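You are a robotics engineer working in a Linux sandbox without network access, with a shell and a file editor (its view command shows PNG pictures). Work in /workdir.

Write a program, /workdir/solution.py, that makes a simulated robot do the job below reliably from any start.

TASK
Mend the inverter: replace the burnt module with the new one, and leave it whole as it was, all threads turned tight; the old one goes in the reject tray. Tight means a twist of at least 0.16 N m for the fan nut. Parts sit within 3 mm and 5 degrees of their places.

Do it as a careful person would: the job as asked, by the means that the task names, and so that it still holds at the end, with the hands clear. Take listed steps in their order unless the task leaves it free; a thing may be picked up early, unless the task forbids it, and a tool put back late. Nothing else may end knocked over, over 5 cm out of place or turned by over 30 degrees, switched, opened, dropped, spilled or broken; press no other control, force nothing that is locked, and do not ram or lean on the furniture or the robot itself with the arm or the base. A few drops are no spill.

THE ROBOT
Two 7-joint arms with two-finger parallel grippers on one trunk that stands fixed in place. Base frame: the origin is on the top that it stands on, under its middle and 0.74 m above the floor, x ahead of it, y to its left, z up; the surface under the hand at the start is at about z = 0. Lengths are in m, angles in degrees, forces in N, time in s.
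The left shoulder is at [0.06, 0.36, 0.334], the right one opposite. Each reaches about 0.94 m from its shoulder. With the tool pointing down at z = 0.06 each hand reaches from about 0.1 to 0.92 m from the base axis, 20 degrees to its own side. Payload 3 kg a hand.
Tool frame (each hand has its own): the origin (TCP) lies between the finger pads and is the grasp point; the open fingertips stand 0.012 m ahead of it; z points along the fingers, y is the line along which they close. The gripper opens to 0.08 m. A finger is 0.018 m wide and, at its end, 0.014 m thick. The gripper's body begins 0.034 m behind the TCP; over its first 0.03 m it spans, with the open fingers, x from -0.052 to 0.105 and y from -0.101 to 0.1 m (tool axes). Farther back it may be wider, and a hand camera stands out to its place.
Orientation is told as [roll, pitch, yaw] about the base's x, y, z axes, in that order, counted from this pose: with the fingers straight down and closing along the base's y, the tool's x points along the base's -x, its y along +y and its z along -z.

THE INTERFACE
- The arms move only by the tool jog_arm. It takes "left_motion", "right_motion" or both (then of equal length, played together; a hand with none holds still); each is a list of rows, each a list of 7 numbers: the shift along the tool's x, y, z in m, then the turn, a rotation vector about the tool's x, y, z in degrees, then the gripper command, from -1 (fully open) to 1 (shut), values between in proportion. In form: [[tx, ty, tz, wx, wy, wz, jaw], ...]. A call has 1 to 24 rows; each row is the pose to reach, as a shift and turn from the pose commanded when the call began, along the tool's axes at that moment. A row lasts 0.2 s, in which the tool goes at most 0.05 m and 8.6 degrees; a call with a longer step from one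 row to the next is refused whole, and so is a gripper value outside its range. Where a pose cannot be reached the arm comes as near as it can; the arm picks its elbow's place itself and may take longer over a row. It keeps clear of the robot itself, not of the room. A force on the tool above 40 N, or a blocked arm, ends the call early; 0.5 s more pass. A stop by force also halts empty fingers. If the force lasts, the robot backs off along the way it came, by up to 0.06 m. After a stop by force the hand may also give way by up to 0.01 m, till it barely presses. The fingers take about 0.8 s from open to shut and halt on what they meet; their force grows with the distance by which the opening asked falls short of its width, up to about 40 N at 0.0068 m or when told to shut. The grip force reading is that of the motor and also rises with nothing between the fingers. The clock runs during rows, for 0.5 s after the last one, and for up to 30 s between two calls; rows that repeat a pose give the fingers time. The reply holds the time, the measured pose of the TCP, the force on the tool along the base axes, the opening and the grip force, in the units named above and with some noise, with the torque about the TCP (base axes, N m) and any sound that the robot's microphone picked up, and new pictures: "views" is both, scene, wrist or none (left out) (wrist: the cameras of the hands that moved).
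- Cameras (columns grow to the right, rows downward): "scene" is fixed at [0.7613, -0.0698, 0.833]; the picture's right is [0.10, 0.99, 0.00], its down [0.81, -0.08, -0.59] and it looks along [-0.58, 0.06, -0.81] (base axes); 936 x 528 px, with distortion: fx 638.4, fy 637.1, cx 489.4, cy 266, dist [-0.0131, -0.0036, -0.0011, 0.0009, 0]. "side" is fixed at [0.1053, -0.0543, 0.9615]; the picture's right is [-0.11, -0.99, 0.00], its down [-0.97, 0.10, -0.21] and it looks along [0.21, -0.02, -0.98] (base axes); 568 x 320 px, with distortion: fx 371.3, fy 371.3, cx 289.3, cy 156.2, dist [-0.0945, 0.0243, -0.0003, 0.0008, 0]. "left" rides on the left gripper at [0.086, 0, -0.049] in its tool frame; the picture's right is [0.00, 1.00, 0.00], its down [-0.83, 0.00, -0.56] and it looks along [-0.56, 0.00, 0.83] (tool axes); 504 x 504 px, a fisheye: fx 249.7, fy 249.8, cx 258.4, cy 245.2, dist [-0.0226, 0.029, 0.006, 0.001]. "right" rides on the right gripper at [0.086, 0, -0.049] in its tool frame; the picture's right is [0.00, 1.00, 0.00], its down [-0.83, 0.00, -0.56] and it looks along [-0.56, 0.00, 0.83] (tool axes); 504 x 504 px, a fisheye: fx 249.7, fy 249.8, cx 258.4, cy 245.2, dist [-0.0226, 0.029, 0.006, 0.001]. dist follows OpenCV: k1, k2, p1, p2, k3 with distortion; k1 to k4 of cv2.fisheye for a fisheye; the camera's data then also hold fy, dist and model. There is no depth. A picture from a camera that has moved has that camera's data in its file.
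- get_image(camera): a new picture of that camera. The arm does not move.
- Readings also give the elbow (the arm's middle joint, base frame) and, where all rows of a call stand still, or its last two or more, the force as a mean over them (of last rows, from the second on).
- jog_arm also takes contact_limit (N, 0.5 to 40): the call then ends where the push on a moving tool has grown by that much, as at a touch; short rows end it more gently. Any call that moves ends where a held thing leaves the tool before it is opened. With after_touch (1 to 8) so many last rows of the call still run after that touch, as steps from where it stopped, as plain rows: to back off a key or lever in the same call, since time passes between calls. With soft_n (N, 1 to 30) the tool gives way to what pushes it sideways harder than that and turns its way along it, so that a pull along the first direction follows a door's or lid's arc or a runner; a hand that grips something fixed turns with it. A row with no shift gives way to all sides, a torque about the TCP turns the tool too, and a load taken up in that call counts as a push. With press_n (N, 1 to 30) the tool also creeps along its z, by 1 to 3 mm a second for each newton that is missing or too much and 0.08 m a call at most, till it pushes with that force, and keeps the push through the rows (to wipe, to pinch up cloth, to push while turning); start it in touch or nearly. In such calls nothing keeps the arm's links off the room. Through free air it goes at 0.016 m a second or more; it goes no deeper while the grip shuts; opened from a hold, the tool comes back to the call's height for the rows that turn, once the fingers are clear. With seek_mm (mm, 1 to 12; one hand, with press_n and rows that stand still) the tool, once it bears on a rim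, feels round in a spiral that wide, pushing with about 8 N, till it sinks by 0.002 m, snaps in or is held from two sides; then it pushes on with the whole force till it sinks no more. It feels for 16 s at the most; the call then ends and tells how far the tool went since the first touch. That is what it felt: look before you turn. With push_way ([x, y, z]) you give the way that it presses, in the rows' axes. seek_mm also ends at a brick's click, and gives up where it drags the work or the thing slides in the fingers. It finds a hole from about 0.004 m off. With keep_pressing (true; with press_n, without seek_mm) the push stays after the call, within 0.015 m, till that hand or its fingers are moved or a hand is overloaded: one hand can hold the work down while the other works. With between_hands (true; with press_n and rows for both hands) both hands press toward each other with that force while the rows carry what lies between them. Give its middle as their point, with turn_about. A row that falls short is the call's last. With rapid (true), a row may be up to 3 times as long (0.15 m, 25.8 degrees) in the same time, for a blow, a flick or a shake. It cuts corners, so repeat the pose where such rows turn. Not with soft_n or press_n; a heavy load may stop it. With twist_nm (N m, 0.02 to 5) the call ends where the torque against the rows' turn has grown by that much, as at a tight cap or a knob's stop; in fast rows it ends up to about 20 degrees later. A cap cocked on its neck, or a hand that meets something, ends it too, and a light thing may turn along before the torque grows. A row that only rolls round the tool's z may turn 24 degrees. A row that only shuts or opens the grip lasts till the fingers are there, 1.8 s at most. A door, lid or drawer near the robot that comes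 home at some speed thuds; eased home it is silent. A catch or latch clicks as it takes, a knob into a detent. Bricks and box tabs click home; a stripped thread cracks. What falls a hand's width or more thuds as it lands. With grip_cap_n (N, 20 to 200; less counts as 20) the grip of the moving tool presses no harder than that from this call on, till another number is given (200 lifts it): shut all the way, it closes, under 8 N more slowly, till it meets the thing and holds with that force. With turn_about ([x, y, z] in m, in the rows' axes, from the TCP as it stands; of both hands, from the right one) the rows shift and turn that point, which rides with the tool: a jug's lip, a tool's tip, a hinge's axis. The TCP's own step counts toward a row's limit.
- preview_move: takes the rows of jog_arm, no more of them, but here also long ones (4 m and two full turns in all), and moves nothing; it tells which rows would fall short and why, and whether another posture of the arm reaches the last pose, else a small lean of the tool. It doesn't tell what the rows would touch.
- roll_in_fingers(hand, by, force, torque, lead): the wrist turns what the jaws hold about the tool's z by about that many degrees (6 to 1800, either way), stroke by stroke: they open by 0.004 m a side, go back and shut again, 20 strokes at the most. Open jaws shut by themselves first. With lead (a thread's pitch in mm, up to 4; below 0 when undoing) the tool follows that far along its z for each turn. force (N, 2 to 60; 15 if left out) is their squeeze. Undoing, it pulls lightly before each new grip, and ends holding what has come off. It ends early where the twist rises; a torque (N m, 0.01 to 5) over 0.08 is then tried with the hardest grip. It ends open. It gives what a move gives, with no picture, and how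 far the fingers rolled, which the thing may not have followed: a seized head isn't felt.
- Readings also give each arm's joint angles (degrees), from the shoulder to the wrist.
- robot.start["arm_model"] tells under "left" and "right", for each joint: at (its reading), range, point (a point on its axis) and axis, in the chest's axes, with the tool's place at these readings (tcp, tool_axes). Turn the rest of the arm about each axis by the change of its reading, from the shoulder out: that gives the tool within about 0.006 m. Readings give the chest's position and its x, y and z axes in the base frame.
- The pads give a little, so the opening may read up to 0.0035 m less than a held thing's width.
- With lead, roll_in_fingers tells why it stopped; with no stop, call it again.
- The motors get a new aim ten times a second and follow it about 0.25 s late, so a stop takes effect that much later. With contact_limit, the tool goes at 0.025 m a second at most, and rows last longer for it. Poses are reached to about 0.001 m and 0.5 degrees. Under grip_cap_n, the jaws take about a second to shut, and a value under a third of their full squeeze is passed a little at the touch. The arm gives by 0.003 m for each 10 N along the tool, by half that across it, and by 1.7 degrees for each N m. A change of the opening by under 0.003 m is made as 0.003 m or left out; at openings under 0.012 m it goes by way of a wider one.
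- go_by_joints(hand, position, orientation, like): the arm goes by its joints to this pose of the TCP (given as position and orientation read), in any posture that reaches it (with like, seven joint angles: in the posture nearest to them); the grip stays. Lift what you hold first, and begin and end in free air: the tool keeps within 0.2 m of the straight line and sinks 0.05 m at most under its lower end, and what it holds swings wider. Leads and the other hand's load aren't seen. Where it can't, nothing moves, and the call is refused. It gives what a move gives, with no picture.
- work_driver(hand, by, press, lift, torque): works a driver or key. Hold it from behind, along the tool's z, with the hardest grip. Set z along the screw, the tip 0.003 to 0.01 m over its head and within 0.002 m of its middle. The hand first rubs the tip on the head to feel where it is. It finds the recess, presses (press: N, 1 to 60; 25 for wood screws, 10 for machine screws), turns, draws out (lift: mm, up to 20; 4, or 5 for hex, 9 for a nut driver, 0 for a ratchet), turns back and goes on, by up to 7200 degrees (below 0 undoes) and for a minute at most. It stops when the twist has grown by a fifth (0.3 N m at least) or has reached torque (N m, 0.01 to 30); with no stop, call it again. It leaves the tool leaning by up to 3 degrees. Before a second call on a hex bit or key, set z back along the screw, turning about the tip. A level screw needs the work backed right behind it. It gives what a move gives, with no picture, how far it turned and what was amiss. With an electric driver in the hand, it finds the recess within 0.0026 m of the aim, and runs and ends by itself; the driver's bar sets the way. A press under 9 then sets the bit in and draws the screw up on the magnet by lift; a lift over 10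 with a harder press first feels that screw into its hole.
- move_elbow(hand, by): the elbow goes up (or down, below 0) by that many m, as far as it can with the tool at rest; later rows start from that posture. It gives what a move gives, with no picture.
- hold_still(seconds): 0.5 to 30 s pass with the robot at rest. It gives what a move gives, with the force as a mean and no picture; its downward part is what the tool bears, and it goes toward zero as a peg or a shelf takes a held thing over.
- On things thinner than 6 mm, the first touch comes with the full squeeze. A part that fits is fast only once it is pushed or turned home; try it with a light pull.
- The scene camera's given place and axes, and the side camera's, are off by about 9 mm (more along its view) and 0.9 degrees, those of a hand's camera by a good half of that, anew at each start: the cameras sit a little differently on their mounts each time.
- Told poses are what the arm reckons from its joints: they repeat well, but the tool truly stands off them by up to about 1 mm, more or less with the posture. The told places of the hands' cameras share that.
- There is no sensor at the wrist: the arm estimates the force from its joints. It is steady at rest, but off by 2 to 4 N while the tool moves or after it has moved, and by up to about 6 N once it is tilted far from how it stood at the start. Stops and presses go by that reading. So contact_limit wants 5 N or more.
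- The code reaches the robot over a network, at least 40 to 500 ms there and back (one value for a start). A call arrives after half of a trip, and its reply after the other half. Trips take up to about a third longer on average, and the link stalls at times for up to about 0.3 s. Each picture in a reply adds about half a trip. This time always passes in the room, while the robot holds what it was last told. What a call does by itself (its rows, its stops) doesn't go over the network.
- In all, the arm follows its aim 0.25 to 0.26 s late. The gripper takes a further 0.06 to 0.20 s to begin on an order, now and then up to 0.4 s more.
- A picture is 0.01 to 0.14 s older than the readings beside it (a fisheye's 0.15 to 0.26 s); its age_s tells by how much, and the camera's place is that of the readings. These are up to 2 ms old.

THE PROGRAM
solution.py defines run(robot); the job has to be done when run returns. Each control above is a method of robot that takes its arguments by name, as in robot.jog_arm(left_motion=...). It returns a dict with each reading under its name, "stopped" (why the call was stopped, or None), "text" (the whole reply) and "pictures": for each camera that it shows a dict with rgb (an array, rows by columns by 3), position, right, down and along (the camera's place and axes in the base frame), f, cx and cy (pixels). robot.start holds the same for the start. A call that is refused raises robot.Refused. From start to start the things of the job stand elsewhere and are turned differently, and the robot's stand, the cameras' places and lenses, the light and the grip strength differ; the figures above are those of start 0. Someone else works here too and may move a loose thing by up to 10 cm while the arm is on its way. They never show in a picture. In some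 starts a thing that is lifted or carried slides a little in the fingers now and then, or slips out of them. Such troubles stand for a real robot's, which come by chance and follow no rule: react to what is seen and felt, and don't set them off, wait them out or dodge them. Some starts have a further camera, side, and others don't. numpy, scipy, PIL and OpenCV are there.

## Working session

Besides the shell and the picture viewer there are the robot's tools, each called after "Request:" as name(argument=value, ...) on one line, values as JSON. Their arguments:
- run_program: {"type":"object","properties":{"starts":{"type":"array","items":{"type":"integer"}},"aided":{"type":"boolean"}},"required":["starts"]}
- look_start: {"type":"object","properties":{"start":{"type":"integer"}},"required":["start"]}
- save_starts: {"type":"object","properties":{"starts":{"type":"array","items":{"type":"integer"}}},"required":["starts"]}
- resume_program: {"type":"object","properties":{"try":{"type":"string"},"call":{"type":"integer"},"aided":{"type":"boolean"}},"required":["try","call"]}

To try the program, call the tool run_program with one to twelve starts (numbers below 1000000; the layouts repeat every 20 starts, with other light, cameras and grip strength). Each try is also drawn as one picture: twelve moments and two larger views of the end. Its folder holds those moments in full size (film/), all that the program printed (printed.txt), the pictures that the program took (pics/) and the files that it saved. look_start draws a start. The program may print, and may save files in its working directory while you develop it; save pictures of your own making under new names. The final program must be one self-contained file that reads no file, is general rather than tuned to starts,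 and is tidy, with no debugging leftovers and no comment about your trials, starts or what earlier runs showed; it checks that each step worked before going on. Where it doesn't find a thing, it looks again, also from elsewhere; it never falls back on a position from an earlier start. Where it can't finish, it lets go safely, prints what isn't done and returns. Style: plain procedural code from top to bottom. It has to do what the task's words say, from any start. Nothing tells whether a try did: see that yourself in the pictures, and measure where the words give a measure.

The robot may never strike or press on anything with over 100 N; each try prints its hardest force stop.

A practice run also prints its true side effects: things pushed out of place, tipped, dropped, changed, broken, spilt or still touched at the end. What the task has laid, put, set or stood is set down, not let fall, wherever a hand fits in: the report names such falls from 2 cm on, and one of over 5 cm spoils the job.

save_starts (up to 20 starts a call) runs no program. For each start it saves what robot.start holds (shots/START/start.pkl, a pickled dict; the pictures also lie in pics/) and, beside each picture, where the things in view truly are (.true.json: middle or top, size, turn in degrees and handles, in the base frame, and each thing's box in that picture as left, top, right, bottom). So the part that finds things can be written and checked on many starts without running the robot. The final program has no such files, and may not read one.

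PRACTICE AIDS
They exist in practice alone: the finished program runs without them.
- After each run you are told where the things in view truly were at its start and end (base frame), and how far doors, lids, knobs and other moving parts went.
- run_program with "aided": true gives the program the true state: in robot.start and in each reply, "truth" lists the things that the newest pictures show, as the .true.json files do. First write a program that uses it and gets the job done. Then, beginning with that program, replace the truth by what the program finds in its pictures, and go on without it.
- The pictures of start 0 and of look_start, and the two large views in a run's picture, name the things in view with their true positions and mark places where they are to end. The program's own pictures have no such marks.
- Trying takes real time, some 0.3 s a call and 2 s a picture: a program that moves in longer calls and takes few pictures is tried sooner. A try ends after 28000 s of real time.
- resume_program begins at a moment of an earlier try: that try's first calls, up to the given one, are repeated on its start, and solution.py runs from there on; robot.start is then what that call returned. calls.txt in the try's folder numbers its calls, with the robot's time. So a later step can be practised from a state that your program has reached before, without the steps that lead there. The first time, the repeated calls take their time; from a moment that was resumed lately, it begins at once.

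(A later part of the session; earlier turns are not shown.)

```bash
cd /workdir; ls; ls dev; wc -l dev/sol.py; sed -n 1,420p dev/sol.py
```

```text
dev
pics
runs
shots
solution.py
start0
view
base0.py
base1.py
cal0.pkl
cal1.pkl
cam.py
dump.py
dv.py
ed.py
ex1.py
ex10.py
ex11.py
ex12.py
ex13.py
ex14.py
ex15.py
ex16.py
ex17.py
ex2.py
ex3.py
ex4.py
ex5.py
ex6.py
ex7.py
ex8.py
ex9.py
h_drop1.py
h_drop2.py
kin.py
ld.py
lg.sh
logs.py
mont.py
rp.py
sol.py
sol_021.py
sol_024.py
sol_025.py
sol_026.py
t1.py
t10.py
t11.py
t12.py
t13.py
t14.py
t15.py
t16.py
t17.py
t18.py
t19.py
t2.py
t20.py
t3.py
t4.py
t5.py
t6.py
t7.py
t8.py
t9.py
tight.py
tv.py
vis.py
wrap.py
1223 dev/sol.py
"""Mend the inverter with the left hand, guided by that hand's camera.

Things are found by fitting edge models to the pictures. A pose is a pair (position, rotation matrix) in the base frame.
"""
from contextlib import suppress
from itertools import product

import cv2
import numpy as np
from scipy.optimize import least_squares
from scipy.spatial.transform import Rotation as Rot

X, Y, Z = np.eye(3)
NIL, LEVEL = np.zeros(3), np.eye(3)
DOWN = np.diag([-1.0, 1.0, -1.0])
SHOULDER = np.array([0.06, 0.36])
CAMERA = np.array([0.086, 0, -0.049])
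CARRY = 0.14
LEANS = -28, 48
ASKEW = 25
MAT = 0.008
STUD = 0.062
PITCH = 0.0008
STROKE = 280
S = {}


class Trouble(Exception):
    """A step did not go as it should."""


class Missing(Trouble):
    """A thing has been looked for everywhere in vain."""


# Poses and boxes. A block is [centre, half sizes] in its owner's frame; a box is a block placed in the base frame.

def turned(axis, degrees):
    return cv2.Rodrigues(axis * np.radians(degrees))[0]


def angle_of(R):
    return np.degrees(Rot.from_matrix(R).magnitude())


def yaw_of(R):
    return np.degrees(np.arctan2(R[1, 0] - R[0, 1], R[0, 0] + R[1, 1]))


def tilt_of(R):
    return np.degrees(np.arccos(np.clip(R[2, 2], -1, 1)))


def lean_of(R):
    """How far a frame is tilted about its own y axis."""
    return np.degrees(np.arctan2(-R[2, 0], R[2, 2]))


def compose(a, b):
    return a[0] + a[1] @ b[0], a[1] @ b[1]


def inverse(pose):
    return -pose[1].T @ pose[0], pose[1].T


def raised(pose, height):
    return pose[0] + height * Z, pose[1]


def rotated(pose, R):
    return pose[0], pose[1] @ R


def apart(a, b):
    """How far two poses differ, as the shift of a point 0.05 m from the origin."""
    return np.linalg.norm(a[0] - b[0]) + 0.05 * np.radians(angle_of(a[1] @ b[1].T))


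def block(x, y, half_x, half_y, z0, z1):
    return np.array([x, y, (z0 + z1) / 2, half_x, half_y, (z1 - z0) / 2])


def placed(blocks, pose):
    return [(pose[0] + pose[1] @ b[:3], pose[1], b[3:]) for b in blocks]


def lowest(boxes):
    return min(centre[2] - np.abs(R[2]) @ half for centre, R, half in boxes)


def finger_blocks(opening):
    joints = (0.0075, 0.0105, 0.0085, -0.008, 0.014), (0.014, 0.012, 0.012, -0.02, -0.004), (0.018, 0.014, 0.016, -0.036, -0.016)
    return [block(0, side * (opening / 2 + y), *rest) for side in (-1, 1) for y, *rest in joints]


def hand_blocks(opening):
    return finger_blocks(opening) + [block(0, 0, 0.024, 0.102, -0.05, -0.034), block(0, 0, 0.033, 0.104, -0.11, -0.044),
                                     block(0.027, 0, 0.08, 0.024, -0.11, -0.044), block(0, 0, 0.05, 0.05, -0.3, -0.1)]


def gaps(first, second):
    """For each of the second boxes, a lower bound of its distance from the first ones; below zero they may touch."""
    (ca, Ra, ha), (cb, Rb, hb) = (map(np.array, zip(*boxes)) for boxes in (first, second))
    between, overlap = ca[:, None] - cb, np.abs(Ra.transpose(0, 2, 1)[:, None] @ Rb)
    along_a = np.abs(between @ Ra) - ha[:, None] - np.einsum('abij,bj->abi', overlap, hb)
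    along_b = np.abs(np.einsum('abk,bkj->abj', between, Rb)) - hb - np.einsum('abij,ai->abj', overlap, ha)
    return np.maximum(along_a, along_b).max(2).min(0)


def gap(first, second):
    return gaps(first, second).min()


# Edge models. Each row is a point on an edge: its place, the edge's direction and the change of colour towards the edge's left.
# Three more vectors tell when it shows: the first must face the camera, the second face away, the third point up.

def edge(point, along, colour, face=Z, away=NIL, lit=NIL):
    return np.r_[point, along, colour, face, away, lit]


def line(a, b, colour, spacing, *when):
    a, b = np.array(a, float), np.array(b, float)
    length = np.linalg.norm(b - a)
    count = max(1, round(length / spacing))
    return [edge(a + (b - a) * (0.08 + 0.84 * (k + 0.5) / count), (b - a) / length, colour, *when) for k in range(count)]


def frame(x, y, z, half_x, half_y, colour, spacing):
    corners = [(x + i * half_x, y + j * half_y, z) for i, j in ((-1, -1), (1, -1), (1, 1), (-1, 1))]
    return np.vstack([line(corners[k - 1], corners[k], colour, spacing) for k in range(4)])


def spokes(count):
    return [turned(Z, 360 * (k + 0.5) / count) @ X for k in range(count)]


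def ring(x, y, z, radius, colour, count, face=Z):
    return [edge([x, y, z] + radius * out, np.cross(face, out), colour, face, NIL, face) for out in spokes(count)]


def drum(radius, z0, z1, colour, count):
    """A cylinder from any side: its silhouette, and the rim of its nearer end, where the side that is more lit is brighter."""
    rows = []
    for out, (near, far, end) in product(spokes(count), ((z1, z0, Z), (z0, z1, -Z))):
        rim, along = radius * out + near * Z, np.cross(end, out)
        rows += [edge(rim, along, colour, end, out), edge(rim, -along, colour, out, end),
                 edge(rim, along, colour, end, -out, end - out), edge(rim, -along, colour, end, -out, out - end)]
        rows += line(radius * out + far * Z, rim, colour, 0.003, *(turned(end, side * 180 / count) @ out for side in (-1, 1)))
    return rows


def outline(body, colour, spacing):
    centre, half, sides = body[:3], body[3:], (X, Y, Z, -X, -Y, -Z)
    return np.vstack([line(centre + half * (f + g - np.cross(f, g)), centre + half * (f + g + np.cross(f, g)), colour, spacing, f, g)
                      for f in sides for g in sides if f @ g == 0])


BRIGHT, GREY, YELLOW, GREEN = np.array([[0.58, 0.58, 0.58], [0.8, 0, -0.6], [0.6, 0.35, -0.72], [-0.75, 0.15, -0.64]])
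BLUE, COPPER, RED, SOOT = np.array([[-0.55, -0.3, 0.78], [0.82, -0.15, -0.55], [0.6, -0.5, -0.62], [-0.95, -0.2, -0.2]])
FINS = [side * (0.0078 + 0.00542 * k) for side in (-1, 1) for k in range(4)]
CHIPS = (-0.04, 0.07, 0.0042, 0.0071), (-0.042, -0.068, 0.0052, 0.0052), (0.048, 0.02, 0.0032, 0.0062)
PLATE, FAN = block(0, 0, 0.025, 0.074, -0.009, -0.006), block(0, 0, 0.025, 0.025, -0.006, 0.009)
CASE, TUB = block(0, 0, 0.018, 0.025, -0.01, 0.009), block(0, 0, 0.0647, 0.054, -0.015, 0.015)

ANY_WAY = np.arange(0, 180, 15), np.arange(-90, 91, 22.5), np.arange(-180, 180, 22.5)
LENGTHWISE = np.arange(0, 180, 4), np.arange(-30, 31, 10), np.arange(-75, 76, 15)

# period: the turn after which a thing looks the same; rest: its origin's height over what it lies on; lean: how well its
# tilt is known; grasp: the height of the TCP over its origin; spans: its size between the fingers, for each turn of the hand
# by which it can be taken; falls: the yaws, pitches and rolls at which it may come to lie.
CHASSIS = {'period': 360, 'rest': -MAT, 'lean': 0.3,
           'edges': np.vstack([frame(0.018, 0, 0.0214, 0.0799, 0.0998, GREY, 0.009), frame(0.018, 0, 0.022, 0.075, 0.095, GREEN, 0.009)]
                              + [frame(x, y, 0.0226, a, b, -Y, 0.005) for x, y, a, b in CHIPS]
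                              + [ring(0.072, y, 0.0517, 0.00985, BRIGHT, 16) for y in (-0.068, -0.038, -0.008)]),
           'blocks': [block(0.018, 0, 0.08, 0.1, 0.008, 0.021), block(0.072, -0.038, 0.012, 0.042, 0.02, 0.0515),
                      block(0.072, 0.06, 0.009, 0.025, 0.02, 0.057), block(0.072, 0.06, 0.02, 0.017, 0.02, 0.048),
                      block(-0.051, 0, 0.006, 0.04, 0.02, 0.034), block(0, 0, 0.021, 0.028, 0.02, 0.031)]
           + [block(0, y, 0.0025, 0.0025, 0.02, 0.085) for y in (-STUD, STUD)]}
TRAY = {'period': 180, 'rest': 0.015, 'lean': 1, 'edges': outline(TUB, RED, 0.008),
        'blocks': [block(x, 0, 0.003, 0.054, -0.015, 0.015) for x in (-0.0617, 0.0617)]
        + [block(0, y, 0.0647, 0.003, -0.015, 0.015) for y in (-0.051, 0.051)]}
MODULE = {'period': 180, 'rest': 0.01, 'lean': 10, 'grasp': 0.014, 'spans': {-90: 0.036, 0: 0.05}, 'falls': ANY_WAY, 'blocks': [CASE],
          'edges': np.vstack([outline(CASE, -BRIGHT, 0.0045), frame(0, 0, 0.0097, 0.0142, 0.0212, COPPER, 0.0045)])}
BURNT = {**MODULE, 'edges': np.vstack([outline(CASE, SOOT, 0.0045), frame(0, 0, 0.0097, 0.0142, 0.0212, GREY, 0.0045)])}
SINK = {'period': 180, 'rest': 0.015, 'lean': 2, 'grasp': 0.012, 'spans': {-90: 0.05}, 'falls': LENGTHWISE,
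        'edges': np.vstack([frame(x, 0, 0.015, 0.001, 0.074, BRIGHT, 0.018) for x in FINS]
                           + [ring(0, y, -0.009, 0.0032, -BRIGHT, 12) for y in (-STUD, STUD)]
                           + [line((s * 0.007, s * 0.074, -0.009), (-s * 0.007, s * 0.074, -0.009), BRIGHT, 0.0033) for s in (-1, 1)]),
        'blocks': [block(x, 0, 0.001, 0.074, -0.015, 0.0148) for x in FINS] + [block(0, 0, 0.025, 0.074, -0.015, -0.009)]}
BRACKET = {'period': 180, 'rest': 0.009, 'lean': 2, 'grasp': 0.0085, 'spans': {-90: 0.05, 0: 0.05}, 'falls': LENGTHWISE,
           'edges': np.vstack([outline(PLATE, BLUE, 0.007), outline(FAN, -BRIGHT, 0.007), ring(0, 0, 0.0082, 0.00815, BRIGHT, 16)]
                              + [ring(0, y, -0.006, 0.003, -BLUE, 12) for y in (-STUD, STUD)]),
           'blocks': [PLATE, block(0, 0, 0.025, 0.025, -0.006, 0.008)]}
NUT = {'period': 1, 'rest': 0.007, 'lean': 1, 'grasp': 0.0075, 'spans': {-90: 0.0225},
       'falls': (range(0, 360, 20), range(0, 181, 15), [0]),
       'edges': np.vstack([drum(0.0118, -0.003, 0.007, YELLOW, 24), ring(0, 0, -0.007, 0.0057, BRIGHT, 12, -Z)]
                          + [edge(0.0057 * out - 0.007 * Z, np.cross(Z, out), BRIGHT, out, NIL, out) for out in spokes(24)]
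                          + [ring(0, 0, 0.007 * side, 0.0026, -YELLOW, 8, side * Z) for side in (-1, 1)]),
       'blocks': [block(0, 0, a, b, -0.003, 0.007) for a, b in ((0.0083, 0.0083), (0.011, 0.0044), (0.0044, 0.011))]
       + [block(0, 0, 0.004, 0.004, -0.007, -0.003)]}
MODELS = {'chassis': CHASSIS, 'reject tray': TRAY, 'new module': MODULE, 'burnt module': BURNT, 'heat sink': SINK,
          'fan bracket': BRACKET, 'left nut': NUT, 'right nut': NUT}
SEATS = {'new module': 0.035 * Z, 'burnt module': 0.035 * Z, 'heat sink': 0.06 * Z, 'fan bracket': 0.084 * Z,
         'left nut': 0.085 * Z + STUD * Y, 'right nut': 0.085 * Z - STUD * Y}
NUTS = 'left nut', 'right nut'
BENCH, LEAFLET = block(0.3, 0, 1, 1, -0.1, 0), block(0.1, 0, 0.1, 1, -0.1, 0.285)
TRUNK = block(0, 0, 0.047, 0.047, 0, 0.07), block(0.04, 0, 0.039, 0.033, 0.06, 0.1), block(0, 0, 0.022, 0.022, 0, 0.5)


# Fitting the models to a picture

def camera(shot):
    """The camera's place and axes, corrected for how it sits on its mount."""
    return shot['eye'] + S['mount'][:3] @ shot['axes'], Rot.from_rotvec(S['mount'][3:]).as_matrix() @ shot['axes']


def project(shot, points):
    eye, axes = camera(shot)
    q = (points - eye) @ axes.T
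    r = np.maximum(np.hypot(q[..., 0], q[..., 1]), 1e-9)
    angle = np.arctan2(r, q[..., 2])
    return shot['centre'] + shot['focal'] * q[..., :2] * (angle * np.polyval(shot['bend'], angle * angle) / r)[..., None]


def sample(image, uv):
    uv = uv.astype(np.float32)
    return cv2.remap(image, uv[..., 0], uv[..., 1], cv2.INTER_LINEAR)


def in_view(shot, uv):
    """Which pixels lie inside the fisheye's circle and clear of the gripper's body."""
    d = uv - shot['centre']
    return (np.hypot(d[..., 0], d[..., 1]) < 268) & (uv[..., 1] < 424 - 0.00085 * d[..., 0] ** 2) & (uv.min(-1) > 6) & (uv[..., 0] < 497)


def hidden(eye, points, boxes):
    centre, axes, half = map(np.array, zip(*boxes))
    origin, rays = np.einsum('bk,bki->bi', eye - centre, axes)[:, None], (points - eye) @ axes + 1e-12
    near, far = (-half[:, None] - origin) / rays, (half[:, None] - origin) / rays
    enter, leave = np.minimum(near, far).max(2), np.maximum(near, far).min(2)
    length = np.linalg.norm(points - eye, axis=1)
    return ((np.minimum(leave, 1 - 0.0012 / length) - np.maximum(enter, 0)) * length > 0.0002).any(0)


def showing(edges, R, sight):
    face, away, lit = (edges[:, k:k + 3] @ R.T for k in (9, 12, 15))
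    return ((face * sight).sum(1) > 1e-6) & ((away * sight).sum(1) < 1e-6) & (lit[:, 2] >= 0.4 * np.linalg.norm(lit, axis=1))


def match(shot, edges, pose, boxes, reach):
    """For the visible edge points: their places, their pixels per metre across the edge, and the pixels to the picture's edge."""
    eye = camera(shot)[0]
    points, along = pose[0] + edges[:, :3] @ pose[1].T, edges[:, 3:6] @ pose[1].T
    uv = project(shot, points)
    seen = showing(edges, pose[1], eye - points) & in_view(shot, uv)
    seen[seen] = ~hidden(eye, points[seen], boxes + shot['fingers'])
    if not seen.any():
        return np.zeros((0, 3)), np.zeros((0, 3)), np.zeros(0)
    points, uv = points[seen], uv[seen]
    tangent = project(shot, points + 0.0003 * along[seen]) - uv
    tangent /= np.maximum(np.linalg.norm(tangent, axis=1, keepdims=True), 1e-9)
    normal = np.c_[tangent[:, 1], -tangent[:, 0]]
    across = np.arange(-reach - 1, reach + 1.01, 0.5)
    profile = sum(sample(shot['image'], (uv + k * tangent)[:, None] + across[:, None] * normal[:, None]) for k in (-1, 0, 1)) / 3
    step = np.einsum('nsc,nc->ns', profile[:, 2:] - profile[:, :-2], edges[seen, 6:9])
    a, b, c, across = step[:, :-2], step[:, 1:-1], step[:, 2:], across[2:-2]
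    score = np.where((b >= a) & (b > c) & (b > 4), np.sqrt(np.abs(b)) * np.exp(-0.7 * (across / reach) ** 2), 0)
    best = np.arange(len(points)), score.argmax(1)
    offset = across[best[1]] + 0.25 * (a - c)[best] / np.minimum((a - 2 * b + c)[best], -1e-6)
    slope = np.stack([((project(shot, points + 1e-5 * axis) - uv) * normal).sum(1) / 1e-5 for axis in (X, Y, Z)], 1)
    return points, slope, np.where(score[best] > 0, offset, 1e3)


def fit(shots, model, pose, spread, others, slack=0.003):
    """Refine a pose that is known to within spread (m and degrees).

    Give it with the share of edge points that agree with the pictures, and by how many they outnumber the rest.
    """
    spread, moved = np.r_[spread[:3], np.radians(spread[3:])], np.zeros(6)
    widest = max(4, slack * shots[0]['focal'][0] / np.linalg.norm(pose[0] - shots[0]['eye']))
    for reach in np.round(np.r_[np.geomspace(widest, 2, 5), 2]):
        boxes = placed(model['blocks'], pose) + others
        points, slope, offset = map(np.concatenate, zip(*(match(shot, model['edges'], pose, boxes, reach) for shot in shots)))
        J, x = np.c_[slope @ pose[1], np.cross(points - pose[0], slope) @ pose[1]], np.zeros(6)
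        for _ in range(4):
            weighted = J.T * (offset < 99) / (1 + ((offset - J @ x) / (reach / 4)) ** 2)
            x = np.linalg.solve(weighted @ J + np.diag(spread ** -2), weighted @ offset - moved / spread ** 2)
        moved += x
        pose = compose(pose, (x[:3], Rot.from_rotvec(x[3:]).as_matrix()))
    agreeing = np.sum(np.abs(offset - J @ x) < 0.9)
    return pose, agreeing / max(len(offset), 24 + 8 * len(shots)), 3 * agreeing - len(offset)


def best_of(fits):
    return max(fits, key=lambda found: found[1], default=(None, 0))[:2]


def top_view(shot, corner, size, z, pitch):
    """The picture as a map of the plane at height z, and where that map is valid."""
    x, y = np.meshgrid(corner[0] + pitch * np.arange(size), corner[1] + pitch * np.arange(size), indexing='ij')
    uv = project(shot, np.stack([x, y, np.full_like(x, z)], -1))
    return sample(shot['image'], uv), in_view(shot, uv)


def edge_maps(view, colour):
    """For 16 directions, how clearly the colour changes that way near each 2 mm cell of a top view."""
    gx, gy = np.gradient(cv2.GaussianBlur(view[0] @ np.float32(colour), (0, 0), 0.7))
    steep = np.hypot(gx, gy) + 1e-6
    strength = 255 * view[1] * steep / (steep + 3)
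    agreement = (np.clip(5 * (gx * np.cos(a) + gy * np.sin(a)) / steep - 4, 0, 1) for a in np.arange(16) * np.pi / 8)
    return [cv2.dilate((strength * a).astype(np.uint8), np.ones((3, 3)))[::2, ::2].copy() for a in agreement]


def template(model, kinds, R, sight, count):
    """Edge points that show along a line of sight, each as a kind of colour, a direction, a 4 mm level and a 2 mm cell."""
    shown = np.flatnonzero(showing(model['edges'], R, sight))
    shown = shown[~hidden(sight, model['edges'][shown, :3] @ R.T, placed(model['blocks'], (NIL, R)))]
    shown = np.resize(np.random.default_rng(0).permutation(shown), count)
    points, along, colours = model['edges'][shown, :3] @ R.T, model['edges'][shown, 3:6] @ R.T, model['edges'][shown, 6:9]
    along -= along[:, 2:] * sight / sight[2]
    sectors = np.round(np.arctan2(along[:, 0], -along[:, 1]) * 8 / np.pi + 8 * (colours.sum(1) < 0)) % 16
    return np.round(np.c_[kinds[shown], sectors, points[:, 2] / 0.004, points[:, :2] / 0.002]).astype(int)


def candidates(shots, model, centre, radius, count, fallen=False):
    """The poses around centre that match the pictures best: level ones, or for a fallen thing, any at or above centre."""
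    edges = model['edges']
    colours, kinds = np.unique(edges[:, 6:9] * np.sign(edges[:, 6:9].sum(1, keepdims=True)), axis=0, return_inverse=True)
    extent = np.linalg.norm(edges[:, :3], axis=1).max()
    pad, n, heights = int(extent / 0.002) + 2, int(radius / 0.001), 26 if fallen else 1
    angles = model['falls'] if fallen else (np.arange(0, model['period'], np.degrees(0.003 / extent)), [0], [0])
    turns = [turned(Z, yaw) @ turned(X, pitch) @ turned(Y, roll) for yaw, pitch, roll in product(*angles)]
    templates, stacks = [], []
    for shot in shots:
        cells = np.array([template(model, kinds.ravel(), R, shot['eye'] - centre if fallen else 100 * Z, 120 // len(shots)) for R in turns])
        floor = cells[..., 2].min()
        stack = np.zeros((len(colours), 16, cells[..., 2].max() - floor + heights, n + 2 * pad, n + 2 * pad), np.uint8)
        for kind, level in {(kind, level + k) for kind, level in np.unique(cells[..., [0, 2]].reshape(-1, 2), axis=0) for k in range(heights)}:
            if -0.004 < centre[2] + 0.004 * level < 0.13:
                view = top_view(shot, centre[:2] - radius - 0.002 * pad, 2 * n + 4 * pad, centre[2] + 0.004 * level, 0.001)
                stack[kind, :, level - floor] = edge_maps(view, colours[kind])
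        templates.append(cells + [0, 0, -floor, pad, pad])
        stacks.append(stack)
    best, chosen, found = np.zeros((heights, n, n), np.uint16), np.zeros((heights, n, n), int), []
    for number in range(len(turns)):
        total = np.zeros_like(best)
        for cells, stack in zip(templates, stacks):
            for kind, sector, level, i, j in cells[number].tolist():
                total += stack[kind, sector, level:level + heights, i:i + n, j:j + n]
        chosen[total > best] = number
        best = np.maximum(best, total)
    for _ in range(count):
        k, i, j = np.unravel_index(best.argmax(), best.shape)
        found.append((centre + [0.002 * i - radius, 0.002 * j - radius, 0.004 * k], turns[chosen[k, i, j]]))
        best[max(0, k - 2):k + 3, max(0, i - 2):i + 3, max(0, j - 2):j + 3] = 0
    return found


# Moving the arm

def ask(control, **arguments):
    try:
        return getattr(S['robot'], control)(**arguments)
    except S['robot'].Refused as refusal:
        raise Trouble(str(refusal)) from None


def hand(side='left'):
    reading = S['reading']
    return np.array(reading[side + '_position']), Rot.from_euler('xyz', reading[side + '_orientation'], degrees=True).as_matrix() @ DOWN


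def width():
    return S['reading']['left_gripper_width']


def bearing(point):
    return np.degrees(np.arctan2(point[1] - SHOULDER[1], point[0] - SHOULDER[0]))


def middle_yaw(point):
    """The hand's yaw over this point that has the wrist in the middle of its range."""
    return bearing(point) - 45


def wrist_turn(pose):
    return (yaw_of(pose[1] @ DOWN) - middle_yaw(pose[0]) + 180) % 360 - 180


def way(start, goal, step, turn=7.5):
    """Poses from start to goal that keep the wrist within its range and the hand away from the shoulder."""
    ends = start, goal
    yaws = np.array([middle_yaw(end[0]) + wrist_turn(end) for end in ends])
    leans = np.array([Rot.from_matrix(turned(Z, -yaw) @ end[1] @ DOWN).as_rotvec(degrees=True) for yaw, end in zip(yaws, ends)])
    nearest = min(0.33, *(np.linalg.norm(end[0][:2] - SHOULDER) for end in ends))
    count = int(max(np.linalg.norm(goal[0] - start[0]) / step, np.hypot(yaws[1] - yaws[0], np.linalg.norm(leans[1] - leans[0])) / turn)) + 1
    poses = []
    for share in np.arange(1, count + 1) / count:
        weights = np.array([1 - share, share])
        point = weights @ [start[0], goal[0]]
        point[:2] = SHOULDER + (point[:2] - SHOULDER) * max(1, nearest / np.linalg.norm(point[:2] - SHOULDER))
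        poses.append((point, turned(Z, weights @ yaws) @ turned(weights @ leans, 1) @ DOWN))
    return poses


def rows_to(poses, opening):
    rows, turn = [], NIL
    for pose in poses:
        shift, R = compose(inverse(hand()), pose)
        before, turn = turn, Rot.from_matrix(R).as_rotvec(degrees=True)
        if np.linalg.norm(turn - before) > 180:
            turn *= 1 - 360 / np.linalg.norm(turn)
        rows.append(np.r_[shift, turn, 1 - opening / 0.04].tolist())
    return rows


def jog(rows, **options):
    """Play rows of the left hand; tell whether they ran to their end without a touch."""
    S['reading'] = ask('jog_arm', left_motion=rows, **options)
```

```bash
cd /workdir; sed -n 420,830p dev/sol.py
```

```text
    S['reading'] = ask('jog_arm', left_motion=rows, **options)
    stopped = S['reading']['stopped']
    if S['held'] and width() < 0.01:
        raise Trouble(f'the {S["held"]} has slipped out of the fingers')
    if stopped and 'as was asked' not in stopped:
        raise Trouble(stopped)
    return not stopped


def nudge(depth=0.0, roll=0.0, **options):
    """Go along the fingers and roll about them, from the commanded pose."""
    count = int(abs(roll) / 23.5) + 1
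    return jog([[0, 0, float(depth), 0, 0, roll * (k + 1) / count, 1 - S['opening'] / 0.04] for k in range(count)], **options)


def set_fingers(opening, **options):
    S['opening'] = float(np.clip(opening, 0, 0.08))
    nudge(**options)


def move(goal, step=0.035, slack=0.008, **options):
    poses = way(hand(), goal, step) + [goal]
    for first in range(0, len(poses), 24):
        if not jog(rows_to(poses[first:first + 24], S['opening']), **options):
            return False
    if apart(hand(), goal) > slack:
        raise Trouble('the hand fell short of its goal')
    return True


def settle(goal):
    for _ in range(3):
        if apart(hand(), goal) > 0.0006:
            move(goal, 0.004)


def glide(goal, force=10, step=0.005):
    """Move slowly where nothing should be in the way."""
    if not move(goal, step, contact_limit=force):
        raise Trouble('the hand met something on its way')


def feel_down(goal):
    """Creep to the goal until something bears the hand; give the height that is left."""
    move(goal, 0.002, contact_limit=6)
    return hand()[0][2] - goal[0][2]


def above(pose, height=CARRY):
    """The hand's pose raised to this height, or higher if it or its load hangs low."""
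    load = placed(MODELS[S['held']]['blocks'], compose(pose, S['grip'])) if S['held'] else []
    return raised(pose, max(0, height - pose[0][2], CARRY - 0.03 - lowest(placed(hand_blocks(width()), pose) + load)))


def rise(height=CARRY):
    if apart(hand(), above(hand(), height)) > 0.003:
        move(above(hand(), height), 0.02, 0.03)


def travel(goal):
    if apart(hand(), above(goal)) > 0.003:
        rise()
        move(above(goal))


def straighten():
    """Go up, and bring the arm back to its plain posture if its elbow has wandered."""
    rise()
    if abs(S['reading']['left_joint angles'][2]) > 35:
        point = np.maximum(hand()[0], [0.3, -0.2, 0.18])
        move((point, turned(Z, yaw_of(hand()[1] @ DOWN)) @ DOWN), slack=0.03)
        with suppress(Trouble):
            S['reading'] = ask('go_by_joints', hand='left', position=point.tolist(), orientation=S['reading']['left_orientation'],
                               like=[float(q) for q in (-bearing(point), 10, 0, 145, 0, 25, wrist_turn(hand()) - 45)])


def reachable(goal):
    poses = way(hand(), above(goal), 0.08, 20) + [goal]
    return abs(wrist_turn(goal)) < 152 and 'every row is in reach' in ask('preview_move', left_motion=rows_to(poses[-24:], 0.06))['text']


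def clear_the_view():
    """Lift both hands, then take the right one out of the way."""
    for side, goals in (('left', [above(hand(), 0.36)[0]]), ('right', [above(hand('right'), 0.4)[0], np.array([0.3, -0.62, 0.4])])):
        for goal in goals:
            shift = hand(side)[1].T @ (goal - hand(side)[0])
            count = int(np.linalg.norm(shift) / 0.04) + 1
            rows = [np.r_[shift * (k + 1) / count, 0, 0, 0, -1].tolist() for k in range(count)]
            S['reading'] = ask('jog_arm', **{side + '_motion': rows})
            if np.linalg.norm(goal - hand(side)[0]) > 0.03:
                raise Trouble(f'the {side} hand could not move clear')


# Keeping track of the things

def look():
    picture = ask('get_image', camera='left')['pictures']['left']
    return {'image': cv2.GaussianBlur(picture['rgb'].astype(np.float32), (0, 0), 0.7), 'eye': hand()[0] + hand()[1] @ CAMERA,
            'axes': Rot.from_matrix([picture['right'], picture['down'], picture['along']]).as_matrix(),
            'focal': np.array([picture['f'], picture['fy']]), 'centre': np.array([picture['cx'], picture['cy']]),
            'bend': np.r_[picture['dist'][::-1], 1], 'fingers': placed(finger_blocks(width()), hand())}


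def look_from(viewpoint):
    travel(viewpoint)
    return look()


def seat(name):
    return compose(S['at']['chassis'], (SEATS[name], LEVEL))


def where(name):
    return compose(hand(), S['grip']) if name == S['held'] else S['at'].get(name)


def boxes_of(name):
    return placed(MODELS[name]['blocks'], where(name))


def boxes_except(*names):
    return [box for name in S['at'] if name not in names and name not in S['lost'] for box in boxes_of(name)]


def obstacles(name):
    return boxes_except(name) + S['fixed']


def facing(pose, model, R):
    """Of the poses in which the thing looks the same, the one turned most like R."""
    return rotated(pose, turned(Z, model['period'] * round(yaw_of(pose[1].T @ R) / model['period'])))


def levelled(pose, z):
    return np.r_[pose[0][:2], z], turned(Z, yaw_of(pose[1]))


def plausible(name, pose):
    """Whether a pose is on the bench, and not that of another thing of the same shape."""
    twins = [other for other in set(S['at']) - S['lost'] - {name} if MODELS[other]['blocks'] is MODELS[name]['blocks']]
    return pose[0][0] < S['far'] and all(np.linalg.norm(pose[0] - where(twin)[0]) > 0.012 for twin in twins)


def see(name, shot, radius):
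    """Look for a thing within radius of where it was last, and note where it is; tell whether it was seen."""
    def best_from(starts):
        fits = (fit([shot], model, start, spread, others) for start in starts)
        return best_of(found for found in fits if plausible(name, found[0]))

    model, last = MODELS[name], S['at'].get(name)
    lying = model['rest'] + MAT
    spread = np.array([0.005, 0.005, 0.001 if model is CHASSIS else 0.003, model['lean'], model['lean'], 5])
    others = boxes_except(name, *S['fitted']) if model is CHASSIS else boxes_except(name)
    if model is CHASSIS:
        model = {**model, 'blocks': assembled(S['fitted'])['blocks']}
    centre = np.array([0.3, -0.05, lying]) if last is None else last[0] if radius < 0.02 else np.r_[last[0][:2], lying]
    starts = [] if last is None else [last if tilt_of(last[1]) > 3 else levelled(last, 0 if name == 'chassis' else last[0][2])]
    if last is None or tilt_of(last[1]) < ASKEW:
        starts += candidates([shot], MODELS[name], centre, radius, 2 + int(radius / 0.05))
    pose, quality = best_from(starts)
    if 0 < quality < 0.8 and model['lean'] > 5:
        pose, quality = best_from(rotated(pose, turned(axis, 16)) for axis in (NIL, X, Y, -X, -Y))
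    if quality < 0.5 or quality < 0.68 and (last is None or apart(facing(pose, model, last[1]), last) > 0.006):
        return False
    S['at'][name] = pose if last is None else facing(pose, model, last[1])
    if name == 'chassis':
        S['at'].update({part: seat(part) for part in S['fitted']})
    return True


def examine(name, place):
    """Look at a place from three sides; give the pose in which a part would lie near it, and how well the pictures bear that out."""
    model, others = MODELS[name], boxes_except(name)
    point = np.clip(place[:2], [0.2, -0.28], [S['far'] - 0.11, 0.3])
    point = np.r_[SHOULDER + (point - SHOULDER) * max(1, 0.34 / np.linalg.norm(point - SHOULDER)), 0.16]
    straighten()
    viewpoints = [(point, turned(Z, middle_yaw(point) + turn) @ DOWN) for turn in (-120, 0, 120)]
    shots = [look_from(viewpoint) for viewpoint in viewpoints[::1 if wrist_turn(hand()) < 0 else -1] if reachable(viewpoint)]
    if len(shots) < 2:
        return None, 0
    starts = candidates(shots, model, np.r_[place[:2], 0.007], 0.07, 40, True)
    starts = [start for start in starts if gap([(start[0], LEVEL, NIL)], others) > -0.002][:8]
    starts += [rotated(start, turned(X, 180)) for start in starts]
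    spread = np.array([0.005, 0.005, 0.005, 15, 15, 15])
    fits = [(*fit(shots, model, start, spread, others, 0.005), 1) for start in starts]
    if name in S['at'] and tilt_of(where(name)[1]) > ASKEW:
        fits.append((*fit(shots, model, where(name), spread, others, 0.008), 1.2))
    return best_of((pose, trust * support / len(shots)) for pose, quality, support, trust in fits if quality > 0.4 and plausible(name, pose))


def overviews():
    return [(np.array([x, y, z]), turned(Z, yaw) @ turned(Y, 30) @ DOWN) for x, y, z, yaw in
            ((0.36, 0, 0.33, 0), (0.33, -0.17, 0.3, -30), (0.4, 0.12, 0.33, 0), (0.3, -0.05, 0.28, -90))]


def search(name):
    """Look all over the bench for a thing, a part in any attitude and first where it was last; tell whether it was found."""
    if 'falls' not in MODELS[name]:
        return any(see(name, look_from(viewpoint), 0.4) for viewpoint in overviews())
    last = S['at'].get(name, where('chassis'))[0][:2]
    places = [np.array(place) for place in product(np.arange(S['far'] - 0.06, 0.06, -0.12), np.arange(-0.42, 0.4, 0.12))]
    for place in [last] + sorted(places, key=lambda place: np.linalg.norm(place - last)):
        pose, support = examine(name, place)
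        if support > 15 and np.linalg.norm(pose[0][:2] - place) > 0.04:
            pose, support = examine(name, pose[0])
        if support > 36:
            S['at'][name] = pose
            S['lost'].discard(name)
            return True
    return False


def find(name, shot=None):
    """Bring a thing's place up to date, from elsewhere if need be; tell by how much it or the hand had to move."""
    before, stood = S['at'].get(name), hand()
    shot = shot or look()
    if name in S['fitted']:
        find('chassis', shot)
        if not (name == 'burnt module' or apart(hand(), stood) > 0.001 or see(name, shot, 0.008)):
            raise Trouble(f'the {name} is not seen on the chassis')
    elif name in S['lost'] or not any(see(name, shot, radius) for radius in ([0.4] if before is None else [0.016, 0.14])):
        if not search(name):
            raise Missing(f'the {name} is nowhere to be seen')
    return apart(before or where(name), where(name)) + apart(hand(), stood)


def see_in_hand(shot):
    """Measure how the held thing sits in the fingers; tell whether it was seen."""
    name = S['held']
    model, last = MODELS[name], where(name)
    slides = [(shift * axis, LEVEL) for axis in (Y, Z) for shift in (-0.003, 0.003)] + [(NIL, turned(X, a)) for a in (-7, 0, 7)]
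    spread = np.array([0.003, 0.003, 0.003, 4, 2, 2])
    pose, quality = best_of(fit([shot], model, compose(last, slide), spread, boxes_except(name)) for slide in slides)
    if quality < 0.42:
        return False
    point, R = compose(inverse(hand()), pose)
    if model is NUT and angle_of(R @ S['grip'][1].T) < 7 and np.hypot(*point[:2]) < 0.003:
        # A small thing's distance is poorly seen, so take it to be where the line of sight meets the hand's axis.
        point, R = Z * (CAMERA + (point - CAMERA) * CAMERA[0] / (CAMERA[0] - point[0])), S['grip'][1]
    S['grip'] = point, R
    return True


def assembled(names):
    """One model for the chassis and these parts in their seats."""
    parts = [(CHASSIS, NIL)] + [(MODELS[name], SEATS[name]) for name in sorted(names)]
    return {'edges': np.vstack([model['edges'] + np.r_[offset, np.zeros(15)] for model, offset in parts if model is not SINK]),
            'blocks': [b + np.r_[offset, NIL] for model, offset in parts for b in model['blocks']]}


def inverter_in(shot, centre, radius):
    """The whole inverter's pose as a camera sees it that may sit off its place, or None."""
    starts = [start for z in (-0.012, 0, 0.012) for start in candidates([shot], CHASSIS, np.r_[centre[:2], z], radius, 2)]
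    whole = assembled(['heat sink', 'fan bracket', *NUTS])
    pose, quality = best_of(fit([shot], whole, start, np.array([0.01, 0.01, 0.01, 2, 2, 5]), [], 0.009) for start in starts)
    return pose if quality > 0.6 else None


def calibrate(pose):
    """Work out how the camera sits on its mount from three views of the inverter, which is near this pose."""
    marks = np.array([[x, y, z] for x in (-0.06, 0.06) for y in (-0.06, 0.06) for z in (0.02, 0.09)])
    views = []
    for yaw in (30, -210, -90):
        shot = look_from((np.r_[pose[0][:2], 0.17], turned(Z, yaw) @ DOWN))
        pose = inverter_in(shot, pose[0], 0.04)
        if pose is None:
            raise Trouble('the inverter is not seen well enough')
        views.append((shot, (pose[0] + marks @ pose[1].T - shot['eye']) @ shot['axes'].T))

    def errors(x):
        S['mount'] = x[:6]
        expected = np.r_[x[6:8], 0] + marks @ turned(Z, x[8]).T
        return np.concatenate([(camera(shot)[0] + seen @ camera(shot)[1] - expected).ravel() for shot, seen in views] + [0.03 * x[3:6]])

    x = least_squares(errors, np.r_[np.zeros(6), pose[0][:2], yaw_of(pose[1])]).x
    if np.abs(errors(x)).max() > 0.002:
        raise Trouble('the views of the inverter do not agree')
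    S['at']['chassis'] = np.r_[x[6:8], 0], turned(Z, x[8])


def map_the_mat(shot):
    """Note the blue mat, less the pink pad, as 5 mm cells, and keep the hand off it and off the leaflet that leans behind it."""
    view, valid = top_view(shot, (0, -0.5), 200, MAT, 0.005)
    red, green, blue = cv2.split(view + 1)
    bluish, reddish = (valid & (ratio > 1.25 * np.median(ratio[valid])) for ratio in (blue / red, red / green))
    _, labels, stats, _ = cv2.connectedComponentsWithStats(np.uint8(bluish))
    if len(stats) < 2 or stats[1:, cv2.CC_STAT_AREA].max() < 2000:
        raise Trouble('the mat is not seen')
    mat = np.uint8(labels == 1 + stats[1:, cv2.CC_STAT_AREA].argmax())
    near, far = 0.005 * np.flatnonzero(mat.sum(1) > 20)[[0, -1]]
    S['far'] = far + 0.035
    S['fixed'] = (placed([BENCH, *TRUNK, block((near + far) / 2, 0, (far - near) / 2, 1, -0.1, MAT)], (NIL, LEVEL))
                  + placed([LEAFLET], (S['far'] * X, turned(Y, 20))))
    S['mat'] = cv2.erode(cv2.fillConvexPoly(mat, cv2.convexHull(cv2.findNonZero(mat)), 1) & ~reddish, np.ones((3, 3)))


def survey():
    clear_the_view()
    S['opening'], S['mount'] = 0.08, np.zeros(6)
    for viewpoint in overviews():
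        shot = look_from(viewpoint)
        pose = inverter_in(shot, np.array([0.3, 0]), 0.25)
        if pose:
            break
    else:
        raise Missing('the inverter is nowhere to be seen')
    calibrate(pose)
    map_the_mat(shot)
    find('chassis')
    S['home'] = where('chassis')[0]
    find('reject tray', shot)
    find('new module', shot)
    for name in ('heat sink', 'fan bracket', *NUTS):
        free_spot(name)


# Picking up and setting down. A grasp is the hand's pose in the thing's frame.

def grasp_on(model, turn=-90, lean=0):
    """Left as it is, the square grasp across the thing's width by which parts are fitted."""
    return compose((NIL, turned(Z, turn) @ turned(Y, lean)), (model['grasp'] * Z, DOWN))


def backed_off(pose, distance):
    return compose(pose, (-distance * Z, LEVEL))


def span(model, grasp):
    """The thing's size between the fingers."""
    return model['spans'].get(0 if abs(grasp[1][1, 1]) > 0.9 else -90, model['spans'][-90])


def opening_for(model, grasp):
    return span(model, grasp) + (0.012 if model is NUT else 0.016)


def stance(grasp):
    """The attitude nearest to upright in which a thing that is held so can be put down."""
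    lean = lean_of(grasp[1] @ DOWN)
    return turned(grasp[1] @ Y, np.clip(lean, *LEANS) - lean)


def ways_to_take(model, pose):
    """Grasps on a thing that lies so, each with a cost and the roll that the closing fingers are to take out of the thing."""
    for turn in model['spans']:
        R = pose[1] @ turned(Z, turn)
        pitch, roll = lean_of(R), np.degrees(np.arcsin(R[2, 1]))
        leans = [lean for lean in (pitch, 0, -15, 15, 30, *LEANS) if LEANS[0] <= lean <= LEANS[1] and abs(roll) < 60]
        for lean, height, relief in product(leans, (0, 0.003, 0.006), (0, np.clip(roll, -20, 20))[:1 + (abs(roll) > 10)]):
            point, attitude = grasp_on(model, turn, lean - pitch)
            grasp = point + height * pose[1][2], attitude
            if gap(placed(hand_blocks(opening_for(model, grasp)), grasp), placed(model['blocks'], (NIL, LEVEL))) > -0.001:
                awkward = 0.008 * (turn != -90 or lean != pitch) + 0.0001 * (abs(lean) + abs(relief)) + 4 * height
                sideways = np.cross(attitude @ Y, pose[1][2])
                yield awkward + 0.002 * tilt_of(stance(grasp)), grasp, turned(sideways / np.linalg.norm(sideways), -relief)


def choose_grasp(name):
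    """The grasp on a loose thing that rights it best and leaves the most room, with the hand's pose before it closes; or None."""
    model, around, options = MODELS[name], obstacles(name), []
    up = where(name)[1][2]
    spin = np.degrees(np.arctan2(-up[0], up[1])) if model is NUT and up[2] < 0.98 else 0
    for flip in range(0, 360, max(model['period'], 30)):
        pose = rotated(where(name), turned(Z, spin + flip))
        for cost, grasp, relief in ways_to_take(model, pose):
            approach = compose((NIL, relief), grasp)
            goal, blocks = compose(pose, approach), hand_blocks(opening_for(model, grasp))
            room = gaps(placed(blocks, goal) + placed(blocks, backed_off(goal, 0.03)), around)
            if room.min() > -0.003:
                cost += 250 * np.sum(np.clip(0.007 - room, 0, None) ** 2) + 0.00001 * abs(wrist_turn(goal)) + 0.002 * (flip > 0)
                options.append((cost + sum(0.015 for tried in S['tried'] if apart(tried, goal) < 0.005), pose, grasp, approach))
    for _, pose, grasp, approach in sorted(options, key=lambda option: option[0])[:80]:
        if reachable(compose(pose, approach)):
            S['at'][name] = pose
            return grasp, approach
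    return None


def reach_for(name, yaw=None):
    """Bring the open fingers round a thing, looking at it on the way, and close them; give the grasp."""
    def goal(distance):
        point, R = where(name)
        if name in NUTS and name in S['fitted']:
            # Turning a nut draws the loose chassis towards the hand's axis, so let that be towards where it stood.
            point = point + np.clip((S['home'] - where('chassis')[0]) * [0.5, 0.5, 0], -0.0007, 0.0007)
        return backed_off(compose(levelled((point, R), point[2]) if tilt_of(R) < 3 else (point, R), approach), distance)

    model, S['handled'] = MODELS[name], {name}
    if name in S['lost']:
        find(name)
    for _ in range(5):
        straighten()
        if name in S['fitted']:
            grasp = approach = grasp_on(model, -90 if yaw is None else yaw - yaw_of(where(name)[1]))
        elif choice := choose_grasp(name):
            grasp, approach = choice
        else:
            raise Trouble(f'there is no room to take the {name}')
        S['opening'] = opening_for(model, grasp)
        travel(goal(0.03))
        if find(name) > 0.012:
            continue
        S['tried'].append(goal(0))
        glide(goal(0.03))
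        if find(name) > 0.005:
            continue
        settle(goal(0.03))
        glide(goal(0.02), step=0.004)
        if feel_down(goal(0)) > 0.004:
            raise Trouble(f'the fingers met something beside the {name}')
        close_on(name, span(model, grasp))
```

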